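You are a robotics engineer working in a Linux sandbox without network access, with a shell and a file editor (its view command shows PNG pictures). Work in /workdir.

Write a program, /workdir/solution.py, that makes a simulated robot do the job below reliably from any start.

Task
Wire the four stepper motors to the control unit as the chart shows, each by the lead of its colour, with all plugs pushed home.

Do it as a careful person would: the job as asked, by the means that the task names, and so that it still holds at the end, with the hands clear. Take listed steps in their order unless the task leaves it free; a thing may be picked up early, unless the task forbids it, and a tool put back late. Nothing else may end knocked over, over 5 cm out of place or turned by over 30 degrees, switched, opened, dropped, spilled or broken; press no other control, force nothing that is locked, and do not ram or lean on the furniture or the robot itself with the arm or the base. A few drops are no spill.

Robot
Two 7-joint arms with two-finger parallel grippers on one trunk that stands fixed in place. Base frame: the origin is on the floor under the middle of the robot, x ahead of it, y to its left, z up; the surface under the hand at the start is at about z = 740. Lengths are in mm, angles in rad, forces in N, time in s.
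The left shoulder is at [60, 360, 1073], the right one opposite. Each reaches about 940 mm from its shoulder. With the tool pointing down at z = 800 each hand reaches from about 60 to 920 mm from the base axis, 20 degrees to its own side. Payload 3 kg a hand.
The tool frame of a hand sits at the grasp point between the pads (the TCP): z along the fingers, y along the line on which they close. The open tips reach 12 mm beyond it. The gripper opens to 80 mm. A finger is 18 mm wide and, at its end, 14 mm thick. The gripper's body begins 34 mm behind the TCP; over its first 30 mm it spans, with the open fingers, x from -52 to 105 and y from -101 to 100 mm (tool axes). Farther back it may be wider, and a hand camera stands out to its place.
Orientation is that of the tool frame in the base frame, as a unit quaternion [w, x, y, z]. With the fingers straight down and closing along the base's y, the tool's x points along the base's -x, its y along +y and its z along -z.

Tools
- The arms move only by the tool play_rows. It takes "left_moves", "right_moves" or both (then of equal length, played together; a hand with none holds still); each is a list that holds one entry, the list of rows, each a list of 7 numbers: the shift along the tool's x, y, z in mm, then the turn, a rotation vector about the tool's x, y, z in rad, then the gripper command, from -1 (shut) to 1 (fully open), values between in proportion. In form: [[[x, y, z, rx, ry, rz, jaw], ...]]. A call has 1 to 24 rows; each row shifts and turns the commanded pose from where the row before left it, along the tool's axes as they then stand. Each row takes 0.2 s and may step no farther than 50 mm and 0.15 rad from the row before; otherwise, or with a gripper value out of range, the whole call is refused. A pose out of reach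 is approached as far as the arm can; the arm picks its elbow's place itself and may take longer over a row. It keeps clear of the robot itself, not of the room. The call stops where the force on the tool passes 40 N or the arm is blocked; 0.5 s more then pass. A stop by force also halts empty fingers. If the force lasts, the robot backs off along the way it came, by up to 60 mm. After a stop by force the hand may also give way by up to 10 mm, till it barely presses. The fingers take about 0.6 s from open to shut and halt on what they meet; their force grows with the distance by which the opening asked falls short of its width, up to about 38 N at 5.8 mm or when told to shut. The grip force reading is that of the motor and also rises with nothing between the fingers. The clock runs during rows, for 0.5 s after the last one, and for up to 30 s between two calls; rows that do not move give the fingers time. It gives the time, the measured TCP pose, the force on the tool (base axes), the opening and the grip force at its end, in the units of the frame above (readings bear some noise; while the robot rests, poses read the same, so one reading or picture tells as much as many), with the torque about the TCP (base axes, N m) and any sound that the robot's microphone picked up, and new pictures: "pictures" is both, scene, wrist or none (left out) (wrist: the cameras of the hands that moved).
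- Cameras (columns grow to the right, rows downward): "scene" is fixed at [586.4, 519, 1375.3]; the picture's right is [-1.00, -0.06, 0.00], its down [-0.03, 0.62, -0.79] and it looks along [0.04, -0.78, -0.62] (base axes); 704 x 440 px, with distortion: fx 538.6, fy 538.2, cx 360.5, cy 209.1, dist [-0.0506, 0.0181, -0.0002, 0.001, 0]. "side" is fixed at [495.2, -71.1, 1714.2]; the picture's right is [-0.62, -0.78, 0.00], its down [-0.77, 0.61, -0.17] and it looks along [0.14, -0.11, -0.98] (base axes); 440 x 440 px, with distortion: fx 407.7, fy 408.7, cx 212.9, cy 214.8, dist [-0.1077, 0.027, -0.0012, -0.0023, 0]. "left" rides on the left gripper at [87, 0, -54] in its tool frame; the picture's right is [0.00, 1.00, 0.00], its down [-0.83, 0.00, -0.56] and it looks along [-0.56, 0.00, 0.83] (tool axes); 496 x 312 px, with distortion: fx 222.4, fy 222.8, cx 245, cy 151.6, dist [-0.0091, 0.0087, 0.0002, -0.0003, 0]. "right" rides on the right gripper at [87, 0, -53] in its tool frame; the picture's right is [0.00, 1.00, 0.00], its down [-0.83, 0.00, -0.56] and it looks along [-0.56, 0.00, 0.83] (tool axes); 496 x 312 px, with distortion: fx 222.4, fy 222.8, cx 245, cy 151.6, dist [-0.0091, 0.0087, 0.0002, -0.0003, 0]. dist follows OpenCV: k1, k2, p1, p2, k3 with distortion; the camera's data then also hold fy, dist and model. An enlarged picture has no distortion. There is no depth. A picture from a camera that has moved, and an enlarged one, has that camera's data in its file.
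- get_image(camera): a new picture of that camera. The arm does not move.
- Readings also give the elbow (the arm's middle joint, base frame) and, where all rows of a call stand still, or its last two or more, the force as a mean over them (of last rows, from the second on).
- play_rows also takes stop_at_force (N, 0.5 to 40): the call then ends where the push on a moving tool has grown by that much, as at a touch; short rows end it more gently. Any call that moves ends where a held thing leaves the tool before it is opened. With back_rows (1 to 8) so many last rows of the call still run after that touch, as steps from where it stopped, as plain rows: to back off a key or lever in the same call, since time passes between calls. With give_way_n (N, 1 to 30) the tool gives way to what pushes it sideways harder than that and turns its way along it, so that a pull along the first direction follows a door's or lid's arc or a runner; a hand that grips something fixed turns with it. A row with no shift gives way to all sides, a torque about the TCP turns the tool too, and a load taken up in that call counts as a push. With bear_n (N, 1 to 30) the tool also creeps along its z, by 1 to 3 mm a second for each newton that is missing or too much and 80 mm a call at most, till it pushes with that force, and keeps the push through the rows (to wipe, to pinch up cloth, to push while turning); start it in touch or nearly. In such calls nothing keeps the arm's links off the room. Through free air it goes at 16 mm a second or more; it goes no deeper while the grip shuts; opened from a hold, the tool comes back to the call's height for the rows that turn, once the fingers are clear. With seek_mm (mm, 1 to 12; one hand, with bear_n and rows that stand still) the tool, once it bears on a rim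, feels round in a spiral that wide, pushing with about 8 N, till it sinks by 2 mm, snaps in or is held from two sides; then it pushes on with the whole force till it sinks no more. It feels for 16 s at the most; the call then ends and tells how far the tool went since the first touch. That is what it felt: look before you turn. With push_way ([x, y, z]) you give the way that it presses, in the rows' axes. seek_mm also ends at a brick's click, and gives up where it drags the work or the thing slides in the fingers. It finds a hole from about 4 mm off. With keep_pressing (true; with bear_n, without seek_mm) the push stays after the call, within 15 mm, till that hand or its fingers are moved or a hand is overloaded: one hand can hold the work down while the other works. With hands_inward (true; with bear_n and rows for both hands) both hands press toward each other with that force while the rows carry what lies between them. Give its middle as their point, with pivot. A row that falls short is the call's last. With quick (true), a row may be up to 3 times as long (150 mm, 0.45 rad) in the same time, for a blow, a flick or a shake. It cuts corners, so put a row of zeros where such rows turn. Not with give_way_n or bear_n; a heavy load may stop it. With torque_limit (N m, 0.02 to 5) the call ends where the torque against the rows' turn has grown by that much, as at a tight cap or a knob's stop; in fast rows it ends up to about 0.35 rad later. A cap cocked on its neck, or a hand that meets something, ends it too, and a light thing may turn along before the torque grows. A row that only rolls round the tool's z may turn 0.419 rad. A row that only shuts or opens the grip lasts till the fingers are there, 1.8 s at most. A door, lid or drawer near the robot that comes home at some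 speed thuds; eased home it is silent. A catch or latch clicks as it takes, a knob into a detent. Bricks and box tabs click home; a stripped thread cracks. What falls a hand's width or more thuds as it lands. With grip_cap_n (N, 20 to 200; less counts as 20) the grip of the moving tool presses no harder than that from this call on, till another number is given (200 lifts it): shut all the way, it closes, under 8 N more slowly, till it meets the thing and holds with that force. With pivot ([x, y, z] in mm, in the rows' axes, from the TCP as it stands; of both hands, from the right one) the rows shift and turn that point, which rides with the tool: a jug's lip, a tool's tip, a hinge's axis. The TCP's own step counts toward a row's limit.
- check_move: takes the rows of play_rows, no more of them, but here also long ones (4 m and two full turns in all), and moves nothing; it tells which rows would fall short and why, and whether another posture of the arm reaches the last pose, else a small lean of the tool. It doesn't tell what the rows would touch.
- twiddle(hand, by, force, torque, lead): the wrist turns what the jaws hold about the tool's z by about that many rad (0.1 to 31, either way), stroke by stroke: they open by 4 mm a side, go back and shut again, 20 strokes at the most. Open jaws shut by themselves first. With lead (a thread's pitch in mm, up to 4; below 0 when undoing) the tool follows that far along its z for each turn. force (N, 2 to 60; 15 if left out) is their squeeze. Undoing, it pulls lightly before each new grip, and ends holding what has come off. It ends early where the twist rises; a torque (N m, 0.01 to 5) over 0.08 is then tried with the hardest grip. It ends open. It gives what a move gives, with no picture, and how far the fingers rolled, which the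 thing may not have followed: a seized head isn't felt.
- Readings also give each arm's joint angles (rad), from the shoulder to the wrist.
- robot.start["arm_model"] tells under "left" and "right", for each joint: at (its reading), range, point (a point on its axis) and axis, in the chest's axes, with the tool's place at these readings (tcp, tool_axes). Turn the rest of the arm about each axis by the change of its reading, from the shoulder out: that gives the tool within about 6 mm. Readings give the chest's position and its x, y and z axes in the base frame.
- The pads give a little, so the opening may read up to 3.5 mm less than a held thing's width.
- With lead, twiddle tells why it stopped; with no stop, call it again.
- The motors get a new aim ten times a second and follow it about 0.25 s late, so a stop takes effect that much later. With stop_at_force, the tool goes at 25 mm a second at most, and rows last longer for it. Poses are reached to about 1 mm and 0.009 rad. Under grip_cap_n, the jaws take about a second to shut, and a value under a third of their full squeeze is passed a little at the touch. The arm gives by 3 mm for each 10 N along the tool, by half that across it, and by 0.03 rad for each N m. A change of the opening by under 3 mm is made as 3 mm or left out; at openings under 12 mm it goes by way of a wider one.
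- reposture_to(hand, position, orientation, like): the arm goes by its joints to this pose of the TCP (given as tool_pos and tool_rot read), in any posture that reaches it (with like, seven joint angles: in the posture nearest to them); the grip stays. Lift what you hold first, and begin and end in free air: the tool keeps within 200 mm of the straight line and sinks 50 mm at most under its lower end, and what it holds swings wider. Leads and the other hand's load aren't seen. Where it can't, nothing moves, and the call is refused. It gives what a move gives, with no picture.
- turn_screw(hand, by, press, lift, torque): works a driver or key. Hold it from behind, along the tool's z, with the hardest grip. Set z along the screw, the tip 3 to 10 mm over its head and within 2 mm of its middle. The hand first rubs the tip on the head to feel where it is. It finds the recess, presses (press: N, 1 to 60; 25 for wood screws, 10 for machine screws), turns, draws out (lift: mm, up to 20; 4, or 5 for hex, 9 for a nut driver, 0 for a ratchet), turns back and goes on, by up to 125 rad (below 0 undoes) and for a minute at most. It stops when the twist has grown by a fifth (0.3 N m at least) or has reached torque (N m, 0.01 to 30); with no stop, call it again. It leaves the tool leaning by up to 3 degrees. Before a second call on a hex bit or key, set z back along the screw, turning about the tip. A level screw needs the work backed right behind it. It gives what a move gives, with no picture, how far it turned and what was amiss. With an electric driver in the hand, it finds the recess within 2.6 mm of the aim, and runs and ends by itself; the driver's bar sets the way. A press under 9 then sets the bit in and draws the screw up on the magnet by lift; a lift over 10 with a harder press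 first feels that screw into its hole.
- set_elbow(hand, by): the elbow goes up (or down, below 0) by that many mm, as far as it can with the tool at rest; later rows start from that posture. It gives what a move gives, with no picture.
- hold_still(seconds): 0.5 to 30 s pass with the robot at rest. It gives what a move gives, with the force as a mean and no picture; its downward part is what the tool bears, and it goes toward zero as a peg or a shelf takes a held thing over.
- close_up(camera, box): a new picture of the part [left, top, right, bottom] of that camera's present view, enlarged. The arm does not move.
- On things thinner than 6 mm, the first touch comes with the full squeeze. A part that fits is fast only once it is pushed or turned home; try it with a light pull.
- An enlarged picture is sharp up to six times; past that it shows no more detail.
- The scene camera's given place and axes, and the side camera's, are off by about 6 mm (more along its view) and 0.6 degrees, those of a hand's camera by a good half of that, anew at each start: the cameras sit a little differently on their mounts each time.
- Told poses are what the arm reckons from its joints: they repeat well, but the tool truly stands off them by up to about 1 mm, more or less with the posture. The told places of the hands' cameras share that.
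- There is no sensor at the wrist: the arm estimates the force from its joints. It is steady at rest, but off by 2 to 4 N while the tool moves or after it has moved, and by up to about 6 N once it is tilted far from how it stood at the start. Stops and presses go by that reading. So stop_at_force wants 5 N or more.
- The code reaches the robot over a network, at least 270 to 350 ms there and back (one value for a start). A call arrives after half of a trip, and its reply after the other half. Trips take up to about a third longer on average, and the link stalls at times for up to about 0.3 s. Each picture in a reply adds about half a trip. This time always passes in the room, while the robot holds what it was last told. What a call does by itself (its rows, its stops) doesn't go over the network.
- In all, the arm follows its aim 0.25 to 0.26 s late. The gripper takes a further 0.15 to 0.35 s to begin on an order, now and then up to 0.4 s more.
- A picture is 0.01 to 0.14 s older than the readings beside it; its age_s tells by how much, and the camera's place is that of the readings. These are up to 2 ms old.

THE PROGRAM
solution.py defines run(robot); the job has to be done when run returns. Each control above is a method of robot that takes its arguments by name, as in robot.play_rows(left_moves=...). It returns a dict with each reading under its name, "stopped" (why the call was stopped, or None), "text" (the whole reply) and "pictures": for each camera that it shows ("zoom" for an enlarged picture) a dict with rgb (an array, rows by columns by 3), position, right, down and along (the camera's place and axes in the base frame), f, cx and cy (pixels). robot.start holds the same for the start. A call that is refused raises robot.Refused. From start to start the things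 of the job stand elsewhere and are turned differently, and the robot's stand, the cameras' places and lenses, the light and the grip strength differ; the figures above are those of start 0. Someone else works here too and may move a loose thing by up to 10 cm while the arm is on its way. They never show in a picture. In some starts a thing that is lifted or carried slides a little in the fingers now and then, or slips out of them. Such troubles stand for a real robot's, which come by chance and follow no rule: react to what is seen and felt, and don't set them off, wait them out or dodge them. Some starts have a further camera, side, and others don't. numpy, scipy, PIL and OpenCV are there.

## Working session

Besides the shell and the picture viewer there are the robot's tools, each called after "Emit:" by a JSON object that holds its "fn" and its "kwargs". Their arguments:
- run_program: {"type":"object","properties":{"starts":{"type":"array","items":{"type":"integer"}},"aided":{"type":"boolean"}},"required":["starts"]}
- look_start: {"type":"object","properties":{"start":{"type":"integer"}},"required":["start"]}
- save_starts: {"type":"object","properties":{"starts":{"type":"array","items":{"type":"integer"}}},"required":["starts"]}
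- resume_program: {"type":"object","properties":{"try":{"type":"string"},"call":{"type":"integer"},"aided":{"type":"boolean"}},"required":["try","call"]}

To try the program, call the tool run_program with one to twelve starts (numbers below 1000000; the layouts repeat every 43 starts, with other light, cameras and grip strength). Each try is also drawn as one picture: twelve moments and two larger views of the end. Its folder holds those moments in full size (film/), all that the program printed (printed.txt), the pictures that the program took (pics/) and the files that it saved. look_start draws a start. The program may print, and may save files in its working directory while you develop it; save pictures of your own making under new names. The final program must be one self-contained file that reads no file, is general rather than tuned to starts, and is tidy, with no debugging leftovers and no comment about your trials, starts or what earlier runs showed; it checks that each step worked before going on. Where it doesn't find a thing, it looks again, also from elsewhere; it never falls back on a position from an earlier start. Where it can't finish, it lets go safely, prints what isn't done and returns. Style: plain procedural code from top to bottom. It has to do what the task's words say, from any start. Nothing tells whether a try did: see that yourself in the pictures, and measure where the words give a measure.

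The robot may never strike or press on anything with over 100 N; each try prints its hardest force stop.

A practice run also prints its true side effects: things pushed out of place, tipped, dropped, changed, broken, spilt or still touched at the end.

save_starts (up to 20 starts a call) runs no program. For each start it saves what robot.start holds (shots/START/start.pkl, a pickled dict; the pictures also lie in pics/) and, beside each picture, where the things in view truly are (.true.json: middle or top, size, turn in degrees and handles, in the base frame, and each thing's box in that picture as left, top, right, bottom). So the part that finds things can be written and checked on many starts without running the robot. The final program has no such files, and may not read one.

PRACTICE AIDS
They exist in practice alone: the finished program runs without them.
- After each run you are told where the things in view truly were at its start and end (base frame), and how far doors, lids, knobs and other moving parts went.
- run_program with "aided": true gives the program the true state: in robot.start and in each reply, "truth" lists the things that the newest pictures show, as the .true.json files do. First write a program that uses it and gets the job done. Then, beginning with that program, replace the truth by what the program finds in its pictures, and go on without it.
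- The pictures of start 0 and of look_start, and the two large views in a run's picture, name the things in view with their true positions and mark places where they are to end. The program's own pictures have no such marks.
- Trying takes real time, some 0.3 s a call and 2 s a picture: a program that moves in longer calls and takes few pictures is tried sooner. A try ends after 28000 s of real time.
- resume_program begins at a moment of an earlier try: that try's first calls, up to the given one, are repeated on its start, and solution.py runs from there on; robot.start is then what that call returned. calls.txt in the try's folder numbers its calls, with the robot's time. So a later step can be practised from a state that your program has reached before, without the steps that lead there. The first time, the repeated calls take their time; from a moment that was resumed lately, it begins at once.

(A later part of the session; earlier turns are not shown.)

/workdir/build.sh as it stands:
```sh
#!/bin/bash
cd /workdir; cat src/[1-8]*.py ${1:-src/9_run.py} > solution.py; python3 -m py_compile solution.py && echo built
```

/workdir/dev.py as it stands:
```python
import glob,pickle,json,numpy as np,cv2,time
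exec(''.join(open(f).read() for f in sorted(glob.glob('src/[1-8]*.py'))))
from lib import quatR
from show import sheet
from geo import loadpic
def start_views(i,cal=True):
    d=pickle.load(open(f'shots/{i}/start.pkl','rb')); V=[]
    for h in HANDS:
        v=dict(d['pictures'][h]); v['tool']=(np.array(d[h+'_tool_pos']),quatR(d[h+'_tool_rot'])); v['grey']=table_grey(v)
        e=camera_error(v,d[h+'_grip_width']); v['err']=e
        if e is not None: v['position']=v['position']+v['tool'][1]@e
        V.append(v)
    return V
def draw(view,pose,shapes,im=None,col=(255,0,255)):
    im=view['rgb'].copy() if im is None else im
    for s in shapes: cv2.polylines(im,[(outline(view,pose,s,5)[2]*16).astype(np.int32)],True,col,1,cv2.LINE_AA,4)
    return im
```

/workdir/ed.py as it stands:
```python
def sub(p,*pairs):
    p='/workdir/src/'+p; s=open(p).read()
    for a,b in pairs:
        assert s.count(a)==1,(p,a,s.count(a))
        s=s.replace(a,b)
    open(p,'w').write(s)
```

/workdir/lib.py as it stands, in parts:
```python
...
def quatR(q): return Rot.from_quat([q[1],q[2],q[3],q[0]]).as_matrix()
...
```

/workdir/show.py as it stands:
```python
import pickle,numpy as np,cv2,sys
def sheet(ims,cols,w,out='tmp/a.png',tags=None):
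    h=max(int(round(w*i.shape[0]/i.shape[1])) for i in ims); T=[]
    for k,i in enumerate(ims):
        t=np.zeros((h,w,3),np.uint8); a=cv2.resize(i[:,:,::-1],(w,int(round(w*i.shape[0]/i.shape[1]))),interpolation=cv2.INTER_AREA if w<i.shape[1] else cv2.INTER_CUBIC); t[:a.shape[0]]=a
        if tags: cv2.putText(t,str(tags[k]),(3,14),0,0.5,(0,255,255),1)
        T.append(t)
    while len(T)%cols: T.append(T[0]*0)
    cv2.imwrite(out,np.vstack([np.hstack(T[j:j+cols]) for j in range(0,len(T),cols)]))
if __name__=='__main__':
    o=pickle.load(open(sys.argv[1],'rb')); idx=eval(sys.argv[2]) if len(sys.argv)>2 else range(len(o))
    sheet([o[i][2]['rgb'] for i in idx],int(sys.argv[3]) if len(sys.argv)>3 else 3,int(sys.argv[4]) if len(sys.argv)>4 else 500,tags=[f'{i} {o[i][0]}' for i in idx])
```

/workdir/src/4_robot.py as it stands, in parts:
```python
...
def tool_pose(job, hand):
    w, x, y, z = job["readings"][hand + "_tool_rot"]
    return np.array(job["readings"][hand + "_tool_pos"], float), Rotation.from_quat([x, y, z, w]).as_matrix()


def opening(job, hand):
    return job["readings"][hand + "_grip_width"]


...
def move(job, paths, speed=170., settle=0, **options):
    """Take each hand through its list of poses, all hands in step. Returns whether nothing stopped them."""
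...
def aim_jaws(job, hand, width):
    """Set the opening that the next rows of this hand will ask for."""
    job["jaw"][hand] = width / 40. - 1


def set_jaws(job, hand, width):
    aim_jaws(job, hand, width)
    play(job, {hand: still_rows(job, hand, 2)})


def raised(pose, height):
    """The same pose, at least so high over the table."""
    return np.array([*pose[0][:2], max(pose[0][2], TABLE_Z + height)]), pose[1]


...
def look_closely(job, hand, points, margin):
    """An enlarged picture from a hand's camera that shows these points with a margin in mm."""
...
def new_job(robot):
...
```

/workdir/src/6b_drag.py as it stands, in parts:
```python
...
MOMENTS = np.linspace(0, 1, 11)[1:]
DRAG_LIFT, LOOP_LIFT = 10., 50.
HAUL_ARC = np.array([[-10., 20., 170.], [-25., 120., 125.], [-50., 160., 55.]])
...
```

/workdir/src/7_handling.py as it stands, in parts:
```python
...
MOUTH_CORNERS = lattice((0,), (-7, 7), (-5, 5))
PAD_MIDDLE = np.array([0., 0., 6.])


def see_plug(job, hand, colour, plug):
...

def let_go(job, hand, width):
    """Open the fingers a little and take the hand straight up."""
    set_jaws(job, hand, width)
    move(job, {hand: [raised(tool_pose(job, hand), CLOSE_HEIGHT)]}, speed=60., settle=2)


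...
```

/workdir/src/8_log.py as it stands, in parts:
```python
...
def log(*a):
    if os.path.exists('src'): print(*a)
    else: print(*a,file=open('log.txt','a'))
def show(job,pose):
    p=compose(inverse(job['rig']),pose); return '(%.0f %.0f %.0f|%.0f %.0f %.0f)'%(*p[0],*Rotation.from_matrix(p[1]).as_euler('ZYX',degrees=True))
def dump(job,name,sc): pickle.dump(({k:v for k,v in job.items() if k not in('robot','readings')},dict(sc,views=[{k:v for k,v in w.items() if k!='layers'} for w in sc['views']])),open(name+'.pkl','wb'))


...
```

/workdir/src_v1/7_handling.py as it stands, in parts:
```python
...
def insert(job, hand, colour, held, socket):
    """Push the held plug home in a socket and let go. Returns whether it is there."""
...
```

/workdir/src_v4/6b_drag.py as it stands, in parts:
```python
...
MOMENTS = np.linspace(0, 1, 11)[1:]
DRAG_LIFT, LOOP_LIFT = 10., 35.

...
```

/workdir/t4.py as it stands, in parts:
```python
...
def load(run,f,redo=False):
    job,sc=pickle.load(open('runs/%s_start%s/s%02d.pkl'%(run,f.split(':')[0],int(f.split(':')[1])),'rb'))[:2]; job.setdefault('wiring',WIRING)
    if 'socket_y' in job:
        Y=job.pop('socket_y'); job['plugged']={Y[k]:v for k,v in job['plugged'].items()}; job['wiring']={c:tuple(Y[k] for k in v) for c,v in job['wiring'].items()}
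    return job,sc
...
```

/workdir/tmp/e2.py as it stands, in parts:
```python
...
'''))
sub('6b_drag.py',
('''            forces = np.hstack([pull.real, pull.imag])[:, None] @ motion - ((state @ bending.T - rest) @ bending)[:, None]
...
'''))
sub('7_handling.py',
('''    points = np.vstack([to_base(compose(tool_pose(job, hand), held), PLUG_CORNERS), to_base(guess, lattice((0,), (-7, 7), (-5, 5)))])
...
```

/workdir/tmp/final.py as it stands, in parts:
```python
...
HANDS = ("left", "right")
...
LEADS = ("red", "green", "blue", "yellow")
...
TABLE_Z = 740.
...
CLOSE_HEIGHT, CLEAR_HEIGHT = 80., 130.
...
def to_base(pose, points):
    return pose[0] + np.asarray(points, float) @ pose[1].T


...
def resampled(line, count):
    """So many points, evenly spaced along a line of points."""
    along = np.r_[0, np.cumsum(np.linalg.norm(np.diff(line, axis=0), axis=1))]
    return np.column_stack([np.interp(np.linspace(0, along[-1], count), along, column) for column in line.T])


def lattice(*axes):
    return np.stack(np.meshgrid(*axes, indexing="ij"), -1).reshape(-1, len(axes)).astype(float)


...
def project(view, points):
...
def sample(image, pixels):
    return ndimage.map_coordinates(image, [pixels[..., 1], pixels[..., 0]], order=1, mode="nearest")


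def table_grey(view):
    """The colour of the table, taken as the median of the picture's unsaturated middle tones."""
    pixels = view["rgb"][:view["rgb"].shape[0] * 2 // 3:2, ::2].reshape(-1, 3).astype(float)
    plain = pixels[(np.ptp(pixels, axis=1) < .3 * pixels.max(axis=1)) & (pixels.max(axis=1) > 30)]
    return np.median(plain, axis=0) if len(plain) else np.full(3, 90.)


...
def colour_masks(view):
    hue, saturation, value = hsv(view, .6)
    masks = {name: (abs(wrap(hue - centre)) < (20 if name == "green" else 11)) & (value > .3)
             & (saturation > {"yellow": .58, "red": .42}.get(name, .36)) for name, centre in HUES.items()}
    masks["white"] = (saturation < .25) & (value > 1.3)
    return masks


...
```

View /workdir/tmp/a.png

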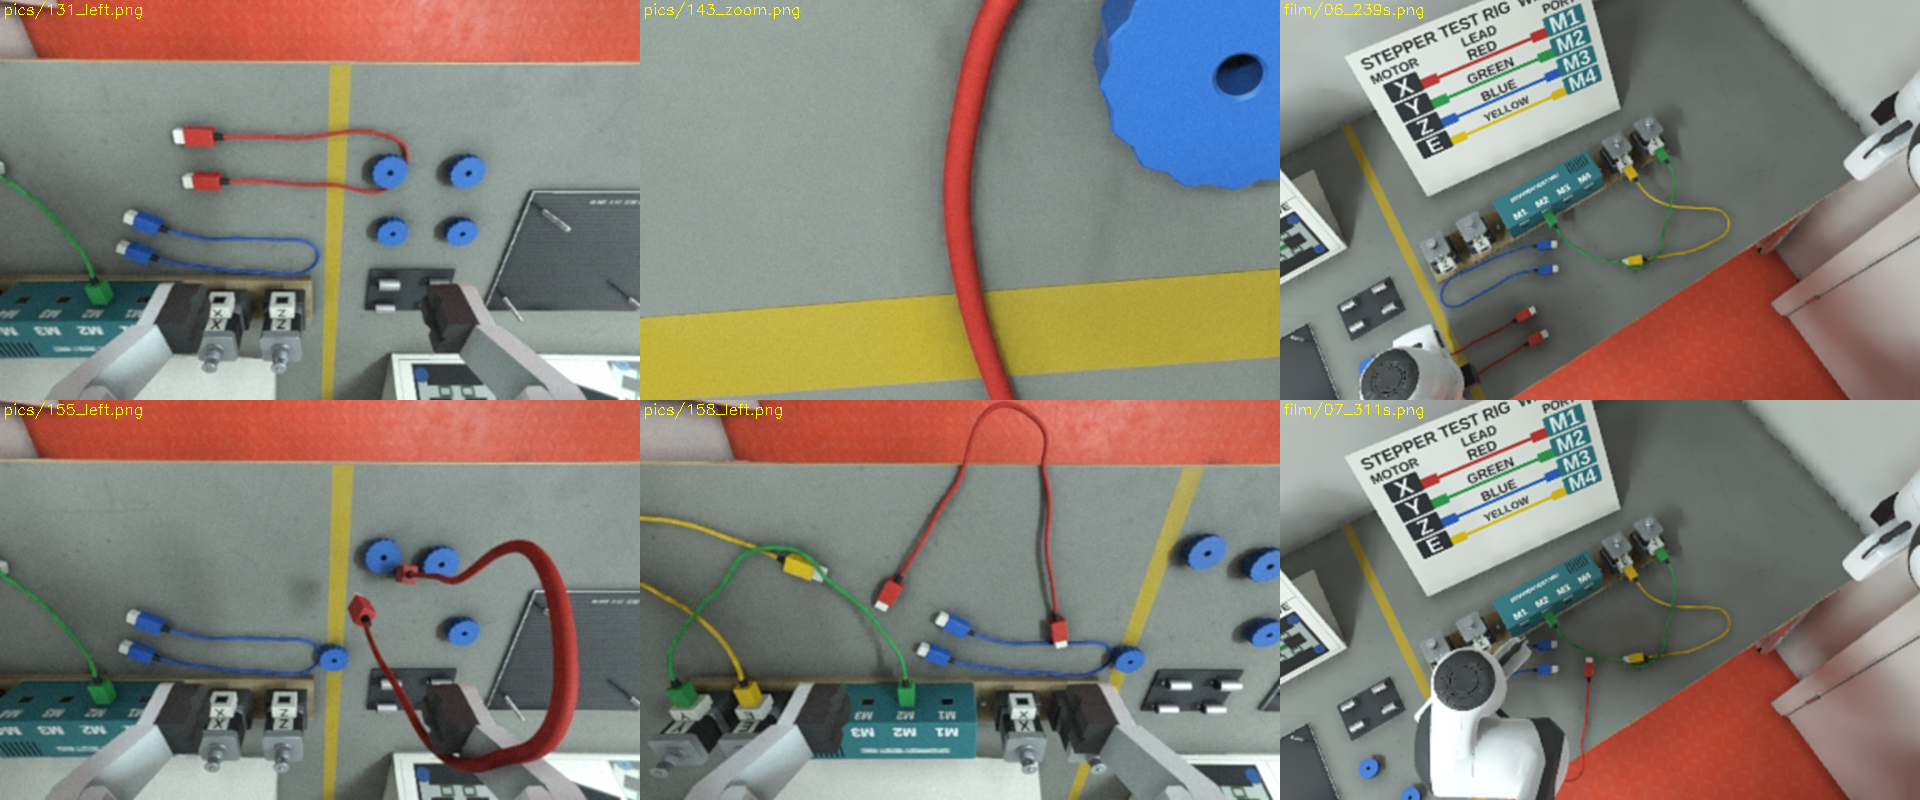

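```bash
cd /workdir; export OMP_NUM_THREADS=1; cat runs/025_start98/pics/155_left.json | head -c 900; cat > t11.py <<'E'
from dev import *
from PIL import Image
import sys
d=pickle.load(open('shots/0/start.pkl','rb')); v=dict(d['pictures']['left']); tool=(np.array(d['left_tool_pos']),quatR(d['left_tool_rot']))
P=np.vstack([lattice(np.arange(-6,7,2),s*np.arange(42,56,1.5),(-8,-11)) for s in (1,-1)]); px=project(v,to_base(tool,P)); print(px.min(0),px.max(0))
out=[];n=0
for f in sorted(glob.glob('runs/0[12]*/pics/*_left.png')+glob.glob('runs/0[12]*/pics/*_right.png')):
    if int(f[5:8])<11: continue
    rgb=np.array(Image.open(f).convert('RGB')); w={'rgb':rgb}; w['grey']=table_grey(w); w['rgb']=rgb[200:]; m=colour_masks(w); n+=1
    s={c:sample(np.float32(m[c]),px-[0,200]).mean() for c in LEADS}; c=max(s,key=s.get)
    if s[c]>.03: out.append((f,c,s[c])); print(f,c,round(s[c],2))
print(n); pickle.dump(out,open('tmp/snag.pkl','wb'))
E
timeout 570 python3 t11.py | tail -60
```

```text
{"position": [533.3, 225.9, 1004.4], "right": [0.0011, 1.0, 0.0001], "down": [0.8805, -0.001, 0.474], "along": [0.474, -0.0005, -0.8805], "f": 222.4, "cx": 245.0, "cy": 151.6, "fy": 222.8, "dist": [-0.0091, 0.0087, 0.0002, -0.0003, 0], "model": "radial", "age_s": 0.025}[ 93.34216244 260.33499258] [395.79747608 285.12111757]
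runs/011_start8/pics/000_left.png blue 0.06
runs/012_start11/pics/000_left.png blue 0.03
runs/012_start14/pics/000_right.png blue 0.04
runs/012_start6/pics/307_right.png green 0.05
runs/013_start21/pics/000_right.png blue 0.04
runs/013_start23/pics/000_right.png blue 0.05
runs/013_start27/pics/000_right.png green 0.03
runs/015_start14/pics/000_right.png blue 0.04
runs/015_start18/pics/094_left.png blue 0.07
runs/019_start11/pics/000_left.png blue 0.03
runs/019_start14/pics/000_right.png blue 0.04
runs/019_start27/pics/000_right.png green 0.03
runs/021_start8/pics/000_left.png blue 0.06
runs/022_start27/pics/000_right.png green 0.03
runs/023_start43/pics/000_left.png red 0.04
runs/024_start108/pics/000_left.png blue 0.04
runs/024_start21/pics/000_right.png blue 0.04
runs/024_start23/pics/000_right.png blue 0.05
runs/024_start56/pics/000_left.png yellow 0.06
runs/025_start98/pics/155_left.png red 0.15
7577
```

```bash
cd /workdir; python3 - <<'E'
from dev import *
from PIL import Image
fs=['012_start6/pics/307_right.png','015_start18/pics/094_left.png','025_start98/pics/155_left.png','024_start56/pics/000_left.png']
sheet([np.array(Image.open('runs/'+f).convert('RGB').resize((992,624),Image.BICUBIC)) for f in fs],2,900,tags=fs)
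E
grep -c "dragged" runs/0{15,19,21,24,25}_*/log.txt | awk -F: '{s+=$2} END {print s}'
```

```text
199
```

View /workdir/tmp/a.png

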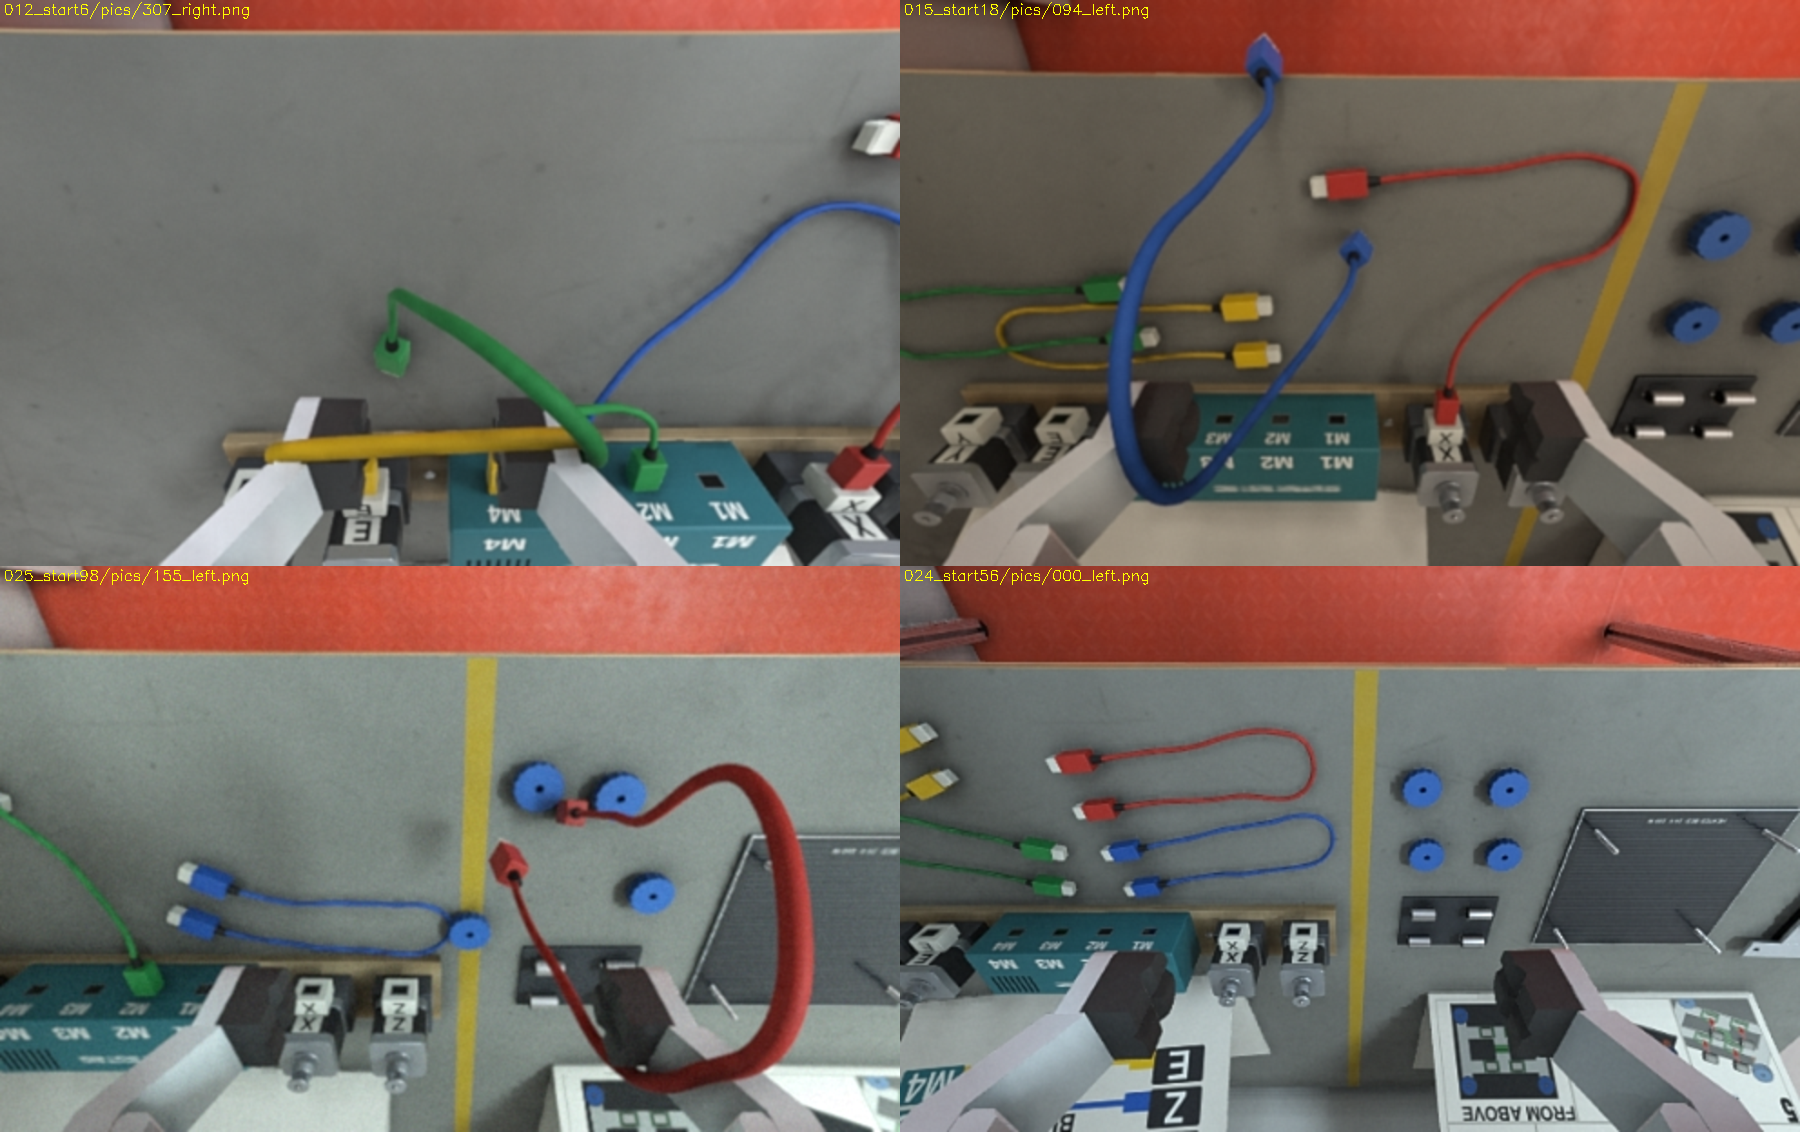

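```bash
cd /workdir; export OMP_NUM_THREADS=1; cat > t11.py <<'E'
from dev import *
import sys
FACE=np.vstack([lattice(np.arange(-6,7.,1.5),(3,5,7),(-5.7,)),lattice((9,),(3,5,7,11),np.arange(-4,9.,1.5))])
out=[]
for f in sorted(glob.glob('runs/02[145]*/s0[0-7].pkl')+glob.glob('runs/015_start18/s*.pkl')):
    job,sc=pickle.load(open(f,'rb'))[:2]
    for i,v in enumerate(sc['views'][:2]):
        m=colour_masks(v); s=max((sample(np.float32(m[c]),project(v,to_base(v['tool'],(FACE+[0,40,0])*[1,k,1]))).mean(),c,k) for c in LEADS for k in (-1,1))
        out.append((s,f,i))
out.sort(reverse=True); print(len(out)); [print(o) for o in out[:10]]
ims=[]
for s,f,i in out[:6]:
    v=pickle.load(open(f,'rb'))[1]['views'][i]; im=cv2.resize(v['rgb'],None,fx=3,fy=3)
    for k in (-1,1):
        for p in project(v,to_base(v['tool'],(FACE+[0,40,0])*[1,k,1])): cv2.circle(im,np.int32(p*3+1).tolist(),1,(255,0,255))
    ims.append(im[560:].copy())
sheet(ims,2,900)
E
timeout 570 python3 t11.py
```

```text
610
((np.float32(0.0), 'yellow', 1), 'runs/025_start98/s07.pkl', 1)
((np.float32(0.0), 'yellow', 1), 'runs/025_start98/s07.pkl', 0)
((np.float32(0.0), 'yellow', 1), 'runs/025_start98/s06.pkl', 1)
((np.float32(0.0), 'yellow', 1), 'runs/025_start98/s06.pkl', 0)
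((np.float32(0.0), 'yellow', 1), 'runs/025_start98/s05.pkl', 1)
((np.float32(0.0), 'yellow', 1), 'runs/025_start98/s05.pkl', 0)
((np.float32(0.0), 'yellow', 1), 'runs/025_start98/s04.pkl', 1)
((np.float32(0.0), 'yellow', 1), 'runs/025_start98/s04.pkl', 0)
((np.float32(0.0), 'yellow', 1), 'runs/025_start98/s03.pkl', 1)
((np.float32(0.0), 'yellow', 1), 'runs/025_start98/s03.pkl', 0)
```

View /workdir/tmp/a.png

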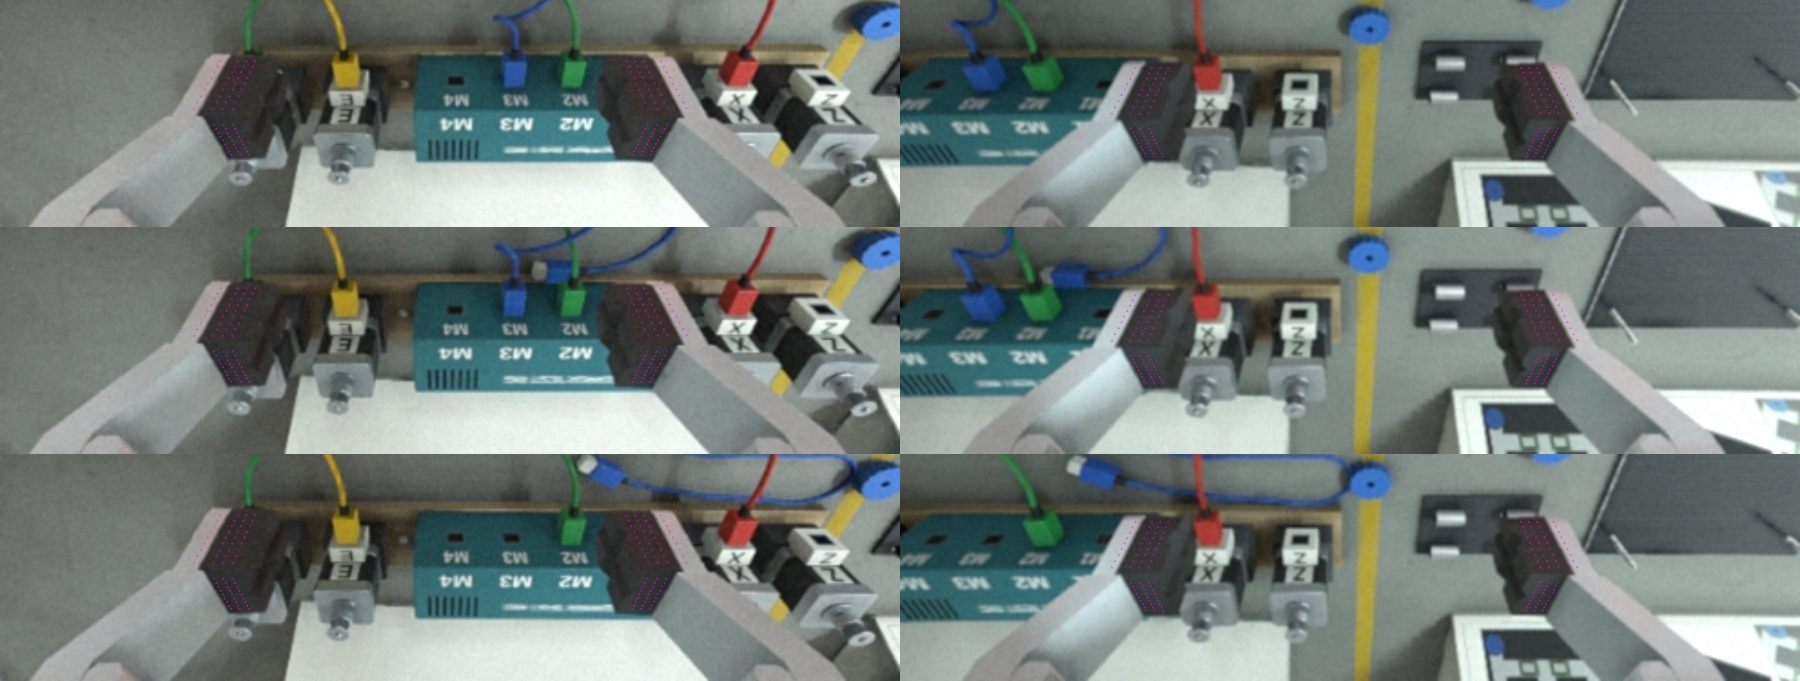

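```bash
cd /workdir; python3 - <<'E'
import pickle,numpy as np
job=pickle.load(open('runs/025_start98/s03.pkl','rb'))[0]
print({k:job[k] for k in('camera_error','grey','rig')})
open('dev_snag.py','w').write('''
from numpy import array
CAL=%r
def run(robot):
    robot.start['pictures']={h:robot.get_image(camera=h)['pictures'][h] for h in HANDS}
    job=new_job(robot); job.update(CAL); hand='left'; aim_jaws(job,hand,opening(job,hand)); shot=lambda:(robot.get_image(camera=hand),robot.get_image(camera='scene'),log(show(job,tool_pose(job,hand)),opening(job,hand)))
    job['jaw'][hand]=-1.
    shot(); set_jaws(job,hand,16); shot()
    low=tool_pose(job,hand)
    move(job,{hand:[raised(low,40)]},speed=60.,settle=1); shot()
    move(job,{hand:[raised(low,80)]},speed=60.,settle=1); shot()
'''%{k:job[k] for k in('camera_error','grey','rig')})
E
./build.sh dev_snag.py; grep -n "^==\|dragged" runs/015_start18/log.txt | head -8
```

```text
{'camera_error': {'left': array([ 4.13212151, -0.80332663, -1.20264713]), 'right': array([-1.43356168,  0.74873058,  1.39603944])}, 'grey': {'left': array([128., 140., 134.]), 'right': array([94., 97., 92.])}, 'rig': (array([782.84119814, -30.47179047, 740.80622003]), array([[ 9.99997927e-01,  2.03609421e-03, -1.22752038e-06],
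       [-2.03609421e-03,  9.99997927e-01,  5.94525356e-07],
       [ 1.22872835e-06, -5.92024776e-07,  1.00000000e+00]]))}
built
1:== 0 t 11.2
14:== 1 t 74.0 X
22:== 2 t 104.5 X
33:== 3 t 160.5 X
47:  dragged 2.9 [-0.3 -1.4 -0.3] None
48:== 4 t 203.6 X
62:  dragged 2.2 [ 0.2  1.2 -2.3] None
63:== 5 t 254.7 X
```

Emit:
{"fn": "resume_program", "kwargs": {"try": "025_start98", "call": 123}}

```text
start 98: the program ran to its end; ended at 258 s after 13 calls; force stops 0; side effects: tr red lead is still touched; picture: runs/026_start98/film.png
truly, at the start (base frame, mm): red lead middle [634.0, 235.0, 742.0]; red plug middle [608.0, 120.0, 746.0], turned 178.0 degrees; red plug middle [654.0, 118.0, 746.0], turned 178.0 degrees; green lead middle [683.0, -195.0, 742.0]; green plug middle [696.0, -77.0, 746.0], turned -17.0 degrees; green plug middle [740.0, -91.0, 746.0], turned -17.0 degrees; blue lead middle [753.0, 145.0, 742.0]; blue plug middle [705.0, 45.0, 746.0], turned 153.0 degrees; blue plug middle [746.0, 24.0, 746.0], turned 153.0 degrees; yellow lead middle [565.0, -200.0, 742.0]; yellow plug middle [588.0, -84.0, 746.0], turned -22.0 degrees; yellow plug middle [630.0, -102.0, 746.0], turned -22.0 degrees; levelling nut middle [641.0, 298.0, 747.0], turned 0.0 degrees; levelling nut middle [713.0, 310.0, 747.0], turned 0.0 degrees; levelling nut middle [641.0, 373.0, 747.0], turned 0.0 degrees; levelling nut middle [713.0, 385.0, 747.0], turned 0.0 degrees
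truly, at the end (base frame, mm): red lead middle [640.0, 211.0, 790.0]; red plug middle [595.0, 104.0, 756.0], turned -112.0 degrees; red plug middle [669.0, 111.0, 749.0], turned -83.0 degrees; green lead middle [674.0, -125.0, 763.0]; green plug middle [772.0, -8.0, 780.0], turned -90.0 degrees; green plug middle [772.0, -250.0, 780.0], turned -90.0 degrees; blue lead middle [753.0, 145.0, 742.0]; blue plug middle [705.0, 45.0, 746.0], turned 153.0 degrees; blue plug middle [746.0, 24.0, 746.0], turned 153.0 degrees; yellow lead middle [640.0, -219.0, 751.0]; yellow plug middle [634.0, -100.0, 746.0], turned -22.0 degrees; yellow plug middle [772.0, -180.0, 780.0], turned -90.0 degrees; levelling nut middle [629.0, 289.0, 747.0], turned 5.0 degrees; levelling nut middle [713.0, 310.0, 747.0], turned 0.0 degrees; levelling nut middle [641.0, 373.0, 747.0], turned 0.0 degrees; levelling nut middle [713.0, 385.0, 747.0], turned 0.0 degrees
```

```bash
cd /workdir; cat runs/026_start98/log.txt; python3 - <<'E'
from dev import *
from PIL import Image
fs=sorted(glob.glob('runs/026_start98/pics/*_left.png'))[-4:]+sorted(glob.glob('runs/026_start98/pics/*_scene.png'))[-4:]
sheet([np.array(Image.open(f).convert('RGB').resize((496,312))) for f in fs],4,496,tags=[f[-14:] for f in fs])
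E
```

```text
(-154 261 14|49 -0 -180) 2.6
(-154 261 14|49 -0 -180) 15.6
(-154 261 39|49 -0 -180) 15.6
(-154 261 79|49 -0 -180) 15.6
```

View /workdir/tmp/a.png

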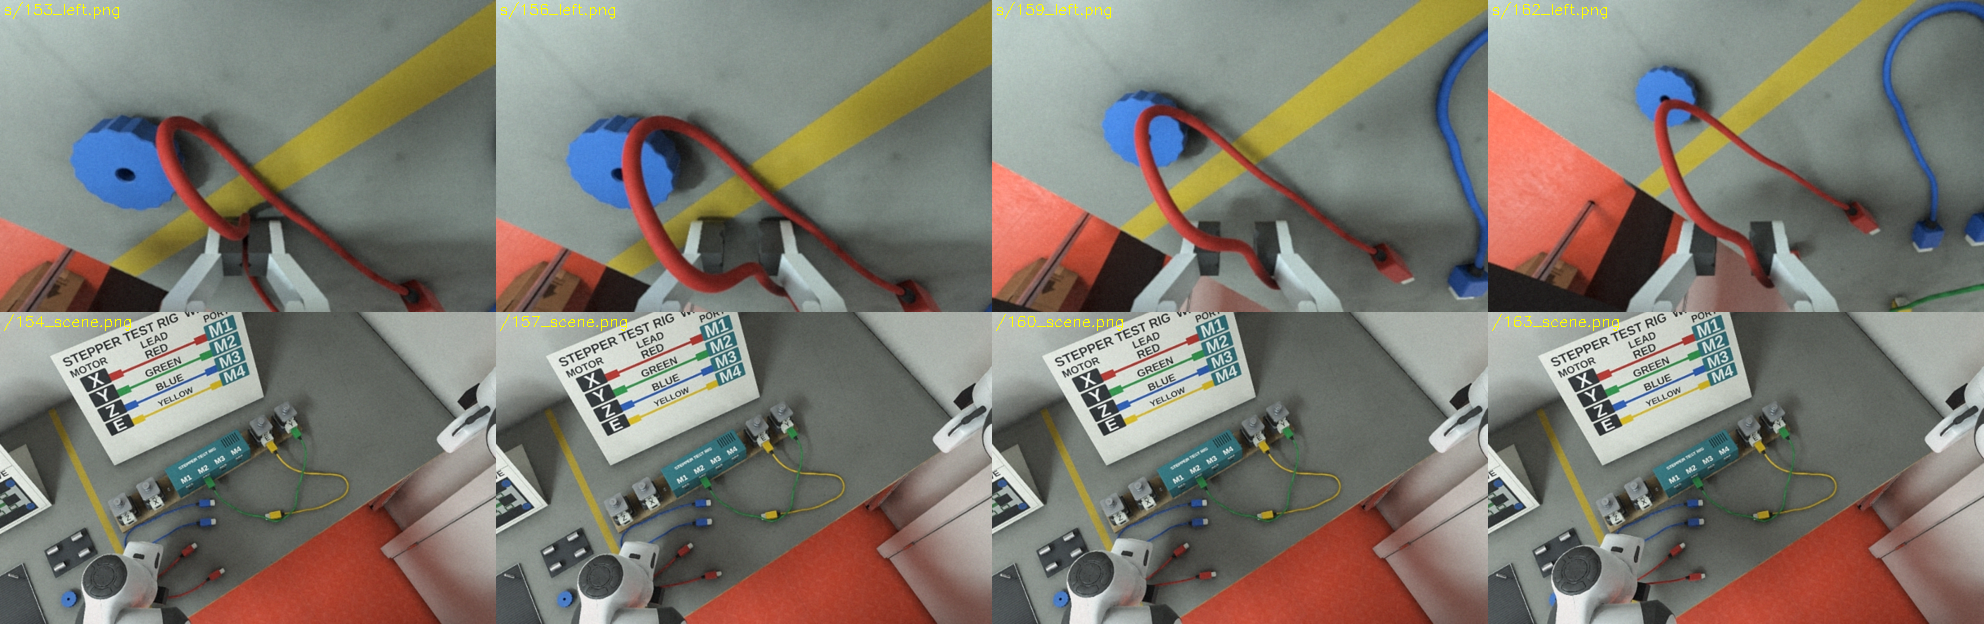

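```bash
cd /workdir; cat > tmp/e4.py <<'E'
import sys; sys.path.insert(0,'/workdir')
from ed import sub
sub('6b_drag.py',("DRAG_LIFT, LOOP_LIFT = 10., 50.","DRAG_LIFT, LOOP_LIFT = 10., 35."))
sub('7_handling.py',
('''PAD_MIDDLE = np.array([0., 0., 6.])
''','''PAD_MIDDLE = np.array([0., 0., 6.])
FINGER_CORE = resampled(np.array([[7., 6., 8.], [7., 6., -4.], [-5., 6., -4.], [0., 12., -7.], [0., 20., -20.]]), 60)
'''),
('''def let_go(job, hand, width):
    """Open the fingers a little and take the hand straight up."""
    set_jaws(job, hand, width)
    move(job, {hand: [raised(tool_pose(job, hand), CLOSE_HEIGHT)]}, speed=60., settle=2)
''','''def snagged_side(job, hand):
    """The sign of the tool's y for the finger that a cable hangs on, or 0 if both are free."""
    fingers = {side: (FINGER_CORE + [0, opening(job, hand) / 2, 0]) * [1, side, 1] for side in (-1, 1)}
    view = look_closely(job, hand, to_base(tool_pose(job, hand), np.vstack(list(fingers.values()))), 3)
    masks = colour_masks(view)
    leads = np.float32(np.any([masks[colour] for colour in LEADS], axis=0))
    shares = {side: sample(leads, project(view, to_base(view["tool"], finger))) for side, finger in fingers.items()}
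    log('  snag',*[np.flatnonzero(s>.5).tolist() for s in shares.values()])
    if max(share.mean() for share in shares.values()) < .03:
        return 0
    return max(shares, key=lambda side: np.flatnonzero(shares[side] > .5).max(initial=-1))


def let_go(job, hand, width):
    """Open the fingers a little and take the hand straight up. Shed a cable that comes along on a finger."""
    set_jaws(job, hand, width)
    for aside in (30, 50, 70):
        move(job, {hand: [raised(tool_pose(job, hand), CLOSE_HEIGHT)]}, speed=60., settle=2)
        side = snagged_side(job, hand)
        if not side:
            return
        place, rotation = tool_pose(job, hand)
        low = np.append(place[:2], TABLE_Z + 30)
        aim_jaws(job, hand, 36)
        move(job, {hand: [(low, rotation), (low + side * aside * rotation[:, 1], rotation)]}, speed=25., stop_at_force=6)
'''))
E
python3 tmp/e4.py; python3 - <<'E'
s=open('/workdir/dev_snag.py').read()
i=s.index("    shot(); set_jaws")
open('/workdir/dev_snag.py','w').write(s[:i]+"    let_go(job,hand,16); shot()\n")
E
./build.sh dev_snag.py
```

```text
built
```

Emit:
{"fn": "resume_program", "kwargs": {"try": "025_start98", "call": 123}}

```text
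start 98: the program ran to its end; ended at 254 s after 7 calls; force stops 0; side effects: tr red lead is still touched; picture: runs/027_start98/film.png
truly, at the start (base frame, mm): red lead middle [634.0, 235.0, 742.0]; red plug middle [608.0, 120.0, 746.0], turned 178.0 degrees; red plug middle [654.0, 118.0, 746.0], turned 178.0 degrees; green lead middle [683.0, -195.0, 742.0]; green plug middle [696.0, -77.0, 746.0], turned -17.0 degrees; green plug middle [740.0, -91.0, 746.0], turned -17.0 degrees; blue lead middle [753.0, 145.0, 742.0]; blue plug middle [705.0, 45.0, 746.0], turned 153.0 degrees; blue plug middle [746.0, 24.0, 746.0], turned 153.0 degrees; yellow lead middle [565.0, -200.0, 742.0]; yellow plug middle [588.0, -84.0, 746.0], turned -22.0 degrees; yellow plug middle [630.0, -102.0, 746.0], turned -22.0 degrees; levelling nut middle [641.0, 298.0, 747.0], turned 0.0 degrees; levelling nut middle [713.0, 310.0, 747.0], turned 0.0 degrees; levelling nut middle [641.0, 373.0, 747.0], turned 0.0 degrees; levelling nut middle [713.0, 385.0, 747.0], turned 0.0 degrees
truly, at the end (base frame, mm): red lead middle [640.0, 212.0, 790.0]; red plug middle [595.0, 104.0, 755.0], turned -111.0 degrees; red plug middle [669.0, 111.0, 749.0], turned -83.0 degrees; green lead middle [674.0, -125.0, 763.0]; green plug middle [772.0, -8.0, 780.0], turned -90.0 degrees; green plug middle [772.0, -250.0, 780.0], turned -90.0 degrees; blue lead middle [753.0, 145.0, 742.0]; blue plug middle [705.0, 45.0, 746.0], turned 153.0 degrees; blue plug middle [746.0, 24.0, 746.0], turned 153.0 degrees; yellow lead middle [640.0, -219.0, 751.0]; yellow plug middle [634.0, -100.0, 746.0], turned -22.0 degrees; yellow plug middle [772.0, -180.0, 780.0], turned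 -90.0 degrees; levelling nut middle [629.0, 289.0, 747.0], turned 5.0 degrees; levelling nut middle [713.0, 310.0, 747.0], turned 0.0 degrees; levelling nut middle [641.0, 373.0, 747.0], turned 0.0 degrees; levelling nut middle [713.0, 385.0, 747.0], turned 0.0 degrees
```

```bash
cd /workdir; cat runs/027_start98/log.txt; ls runs/027_start98/pics/*.png | tail -5; python3 - <<'E'
from dev import *
from PIL import Image
fs=sorted(glob.glob('runs/027_start98/pics/*_zoom.png'))[-1:]+sorted(glob.glob('runs/027_start98/pics/*_left.png'))[-1:]
sheet([np.array(Image.open(f).convert('RGB').resize((744,468))) for f in fs],2,744,tags=[f[-14:] for f in fs])
E
```

```text
  snag [0] []
(-154 262 78|49 -0 -180) 15.6
runs/027_start98/pics/152_left.png
runs/027_start98/pics/153_right.png
runs/027_start98/pics/156_zoom.png
runs/027_start98/pics/157_left.png
runs/027_start98/pics/159_scene.png
```

View /workdir/tmp/a.png

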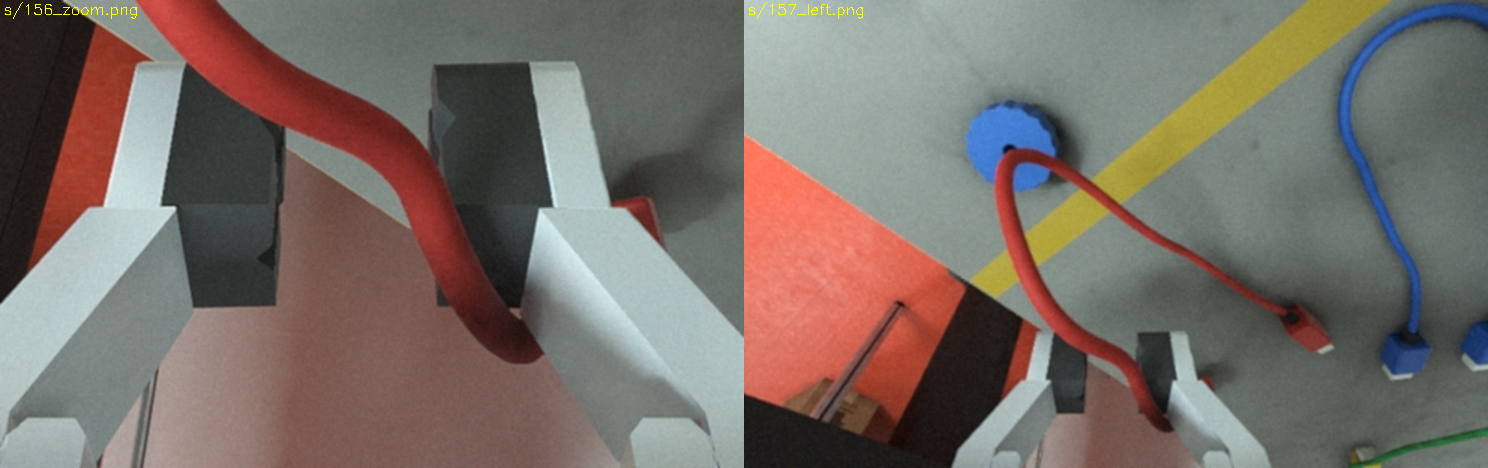

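```bash
cd /workdir; cat > tmp/e4.py <<'E'
import sys; sys.path.insert(0,'/workdir')
from ed import sub
sub('7_handling.py',
('''FINGER_CORE = resampled(np.array([[7., 6., 8.], [7., 6., -4.], [-5., 6., -4.], [0., 12., -7.], [0., 20., -20.]]), 60)
''','''PAD_TOP = np.vstack([lattice(range(-7, 9), range(1, 9), (-5.7,)), lattice(range(-7, 9), (10.5,), (-7, -8.5))])
'''),
('''    fingers = {side: (FINGER_CORE + [0, opening(job, hand) / 2, 0]) * [1, side, 1] for side in (-1, 1)}
    view = look_closely(job, hand, to_base(tool_pose(job, hand), np.vstack(list(fingers.values()))), 3)
    masks = colour_masks(view)
    leads = np.float32(np.any([masks[colour] for colour in LEADS], axis=0))
    shares = {side: sample(leads, project(view, to_base(view["tool"], finger))) for side, finger in fingers.items()}
    log('  snag',*[np.flatnonzero(s>.5).tolist() for s in shares.values()])
    if max(share.mean() for share in shares.values()) < .03:
        return 0
    return max(shares, key=lambda side: np.flatnonzero(shares[side] > .5).max(initial=-1))
''','''    tops = np.array([(PAD_TOP + [0, opening(job, hand) / 2, 0]) * [1, side, 1] for side in (-1, 1)])
    view = look_closely(job, hand, to_base(tool_pose(job, hand), np.vstack(tops)), 5)
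    masks, pixels = colour_masks(view), project(view, to_base(view["tool"], tops))
    shares = sum(sample(np.float32(masks[colour]), pixels).mean(axis=1) for colour in LEADS)
    if shares.max() > 0: log('  SNAG',shares.round(2)) #DEV
    return (-1, 1)[shares.argmax()] if shares.max() > .04 else 0
'''))
E
python3 tmp/e4.py; ./build.sh dev_snag.py
```

```text
built
```

Emit:
{"fn": "resume_program", "kwargs": {"try": "025_start98", "call": 123}}

```text
start 98: the program ran to its end; ended at 274 s after 14 calls; force stops 0; side effects: tr red lead is still touched; picture: runs/028_start98/film.png
truly, at the start (base frame, mm): red lead middle [634.0, 235.0, 742.0]; red plug middle [608.0, 120.0, 746.0], turned 178.0 degrees; red plug middle [654.0, 118.0, 746.0], turned 178.0 degrees; green lead middle [683.0, -195.0, 742.0]; green plug middle [696.0, -77.0, 746.0], turned -17.0 degrees; green plug middle [740.0, -91.0, 746.0], turned -17.0 degrees; blue lead middle [753.0, 145.0, 742.0]; blue plug middle [705.0, 45.0, 746.0], turned 153.0 degrees; blue plug middle [746.0, 24.0, 746.0], turned 153.0 degrees; yellow lead middle [565.0, -200.0, 742.0]; yellow plug middle [588.0, -84.0, 746.0], turned -22.0 degrees; yellow plug middle [630.0, -102.0, 746.0], turned -22.0 degrees; levelling nut middle [641.0, 298.0, 747.0], turned 0.0 degrees; levelling nut middle [713.0, 310.0, 747.0], turned 0.0 degrees; levelling nut middle [641.0, 373.0, 747.0], turned 0.0 degrees; levelling nut middle [713.0, 385.0, 747.0], turned 0.0 degrees
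truly, at the end (base frame, mm): red lead middle [722.0, 133.0, 760.0]; red plug middle [610.0, 70.0, 749.0], turned -159.0 degrees; red plug middle [660.0, 55.0, 748.0], turned -31.0 degrees; green lead middle [674.0, -125.0, 763.0]; green plug middle [772.0, -8.0, 780.0], turned -90.0 degrees; green plug middle [772.0, -250.0, 780.0], turned -90.0 degrees; blue lead middle [753.0, 145.0, 742.0]; blue plug middle [705.0, 45.0, 746.0], turned 153.0 degrees; blue plug middle [746.0, 24.0, 746.0], turned 153.0 degrees; yellow lead middle [640.0, -219.0, 751.0]; yellow plug middle [634.0, -100.0, 746.0], turned -22.0 degrees; yellow plug middle [772.0, -180.0, 780.0], turned -90.0 degrees; levelling nut middle [713.0, 310.0, 747.0], turned 0.0 degrees; levelling nut middle [629.0, 289.0, 747.0], turned 5.0 degrees; linear bearing middle [789.0, 315.0, 751.0], turned -90.0 degrees; linear bearing middle [831.0, 315.0, 751.0], turned -90.0 degrees
```

```bash
cd /workdir; cat runs/028_start98/log.txt; python3 - <<'E'
from dev import *
from PIL import Image
fs=sorted(glob.glob('runs/028_start98/pics/*_zoom.png'))[-3:]+sorted(glob.glob('runs/028_start98/pics/*_left.png'))[-1:]+sorted(glob.glob('runs/028_start98/film/*.png'))[-8::2]
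sheet([np.array(Image.open(f).convert('RGB').resize((496,312))) for f in fs],4,496,tags=[f[-14:] for f in fs])
E
```

```text
  SNAG [0.  0.2]
  SNAG [0.   0.47]
  SNAG [0.   0.29]
(-64 183 30|48 -0 180) 35.8
```

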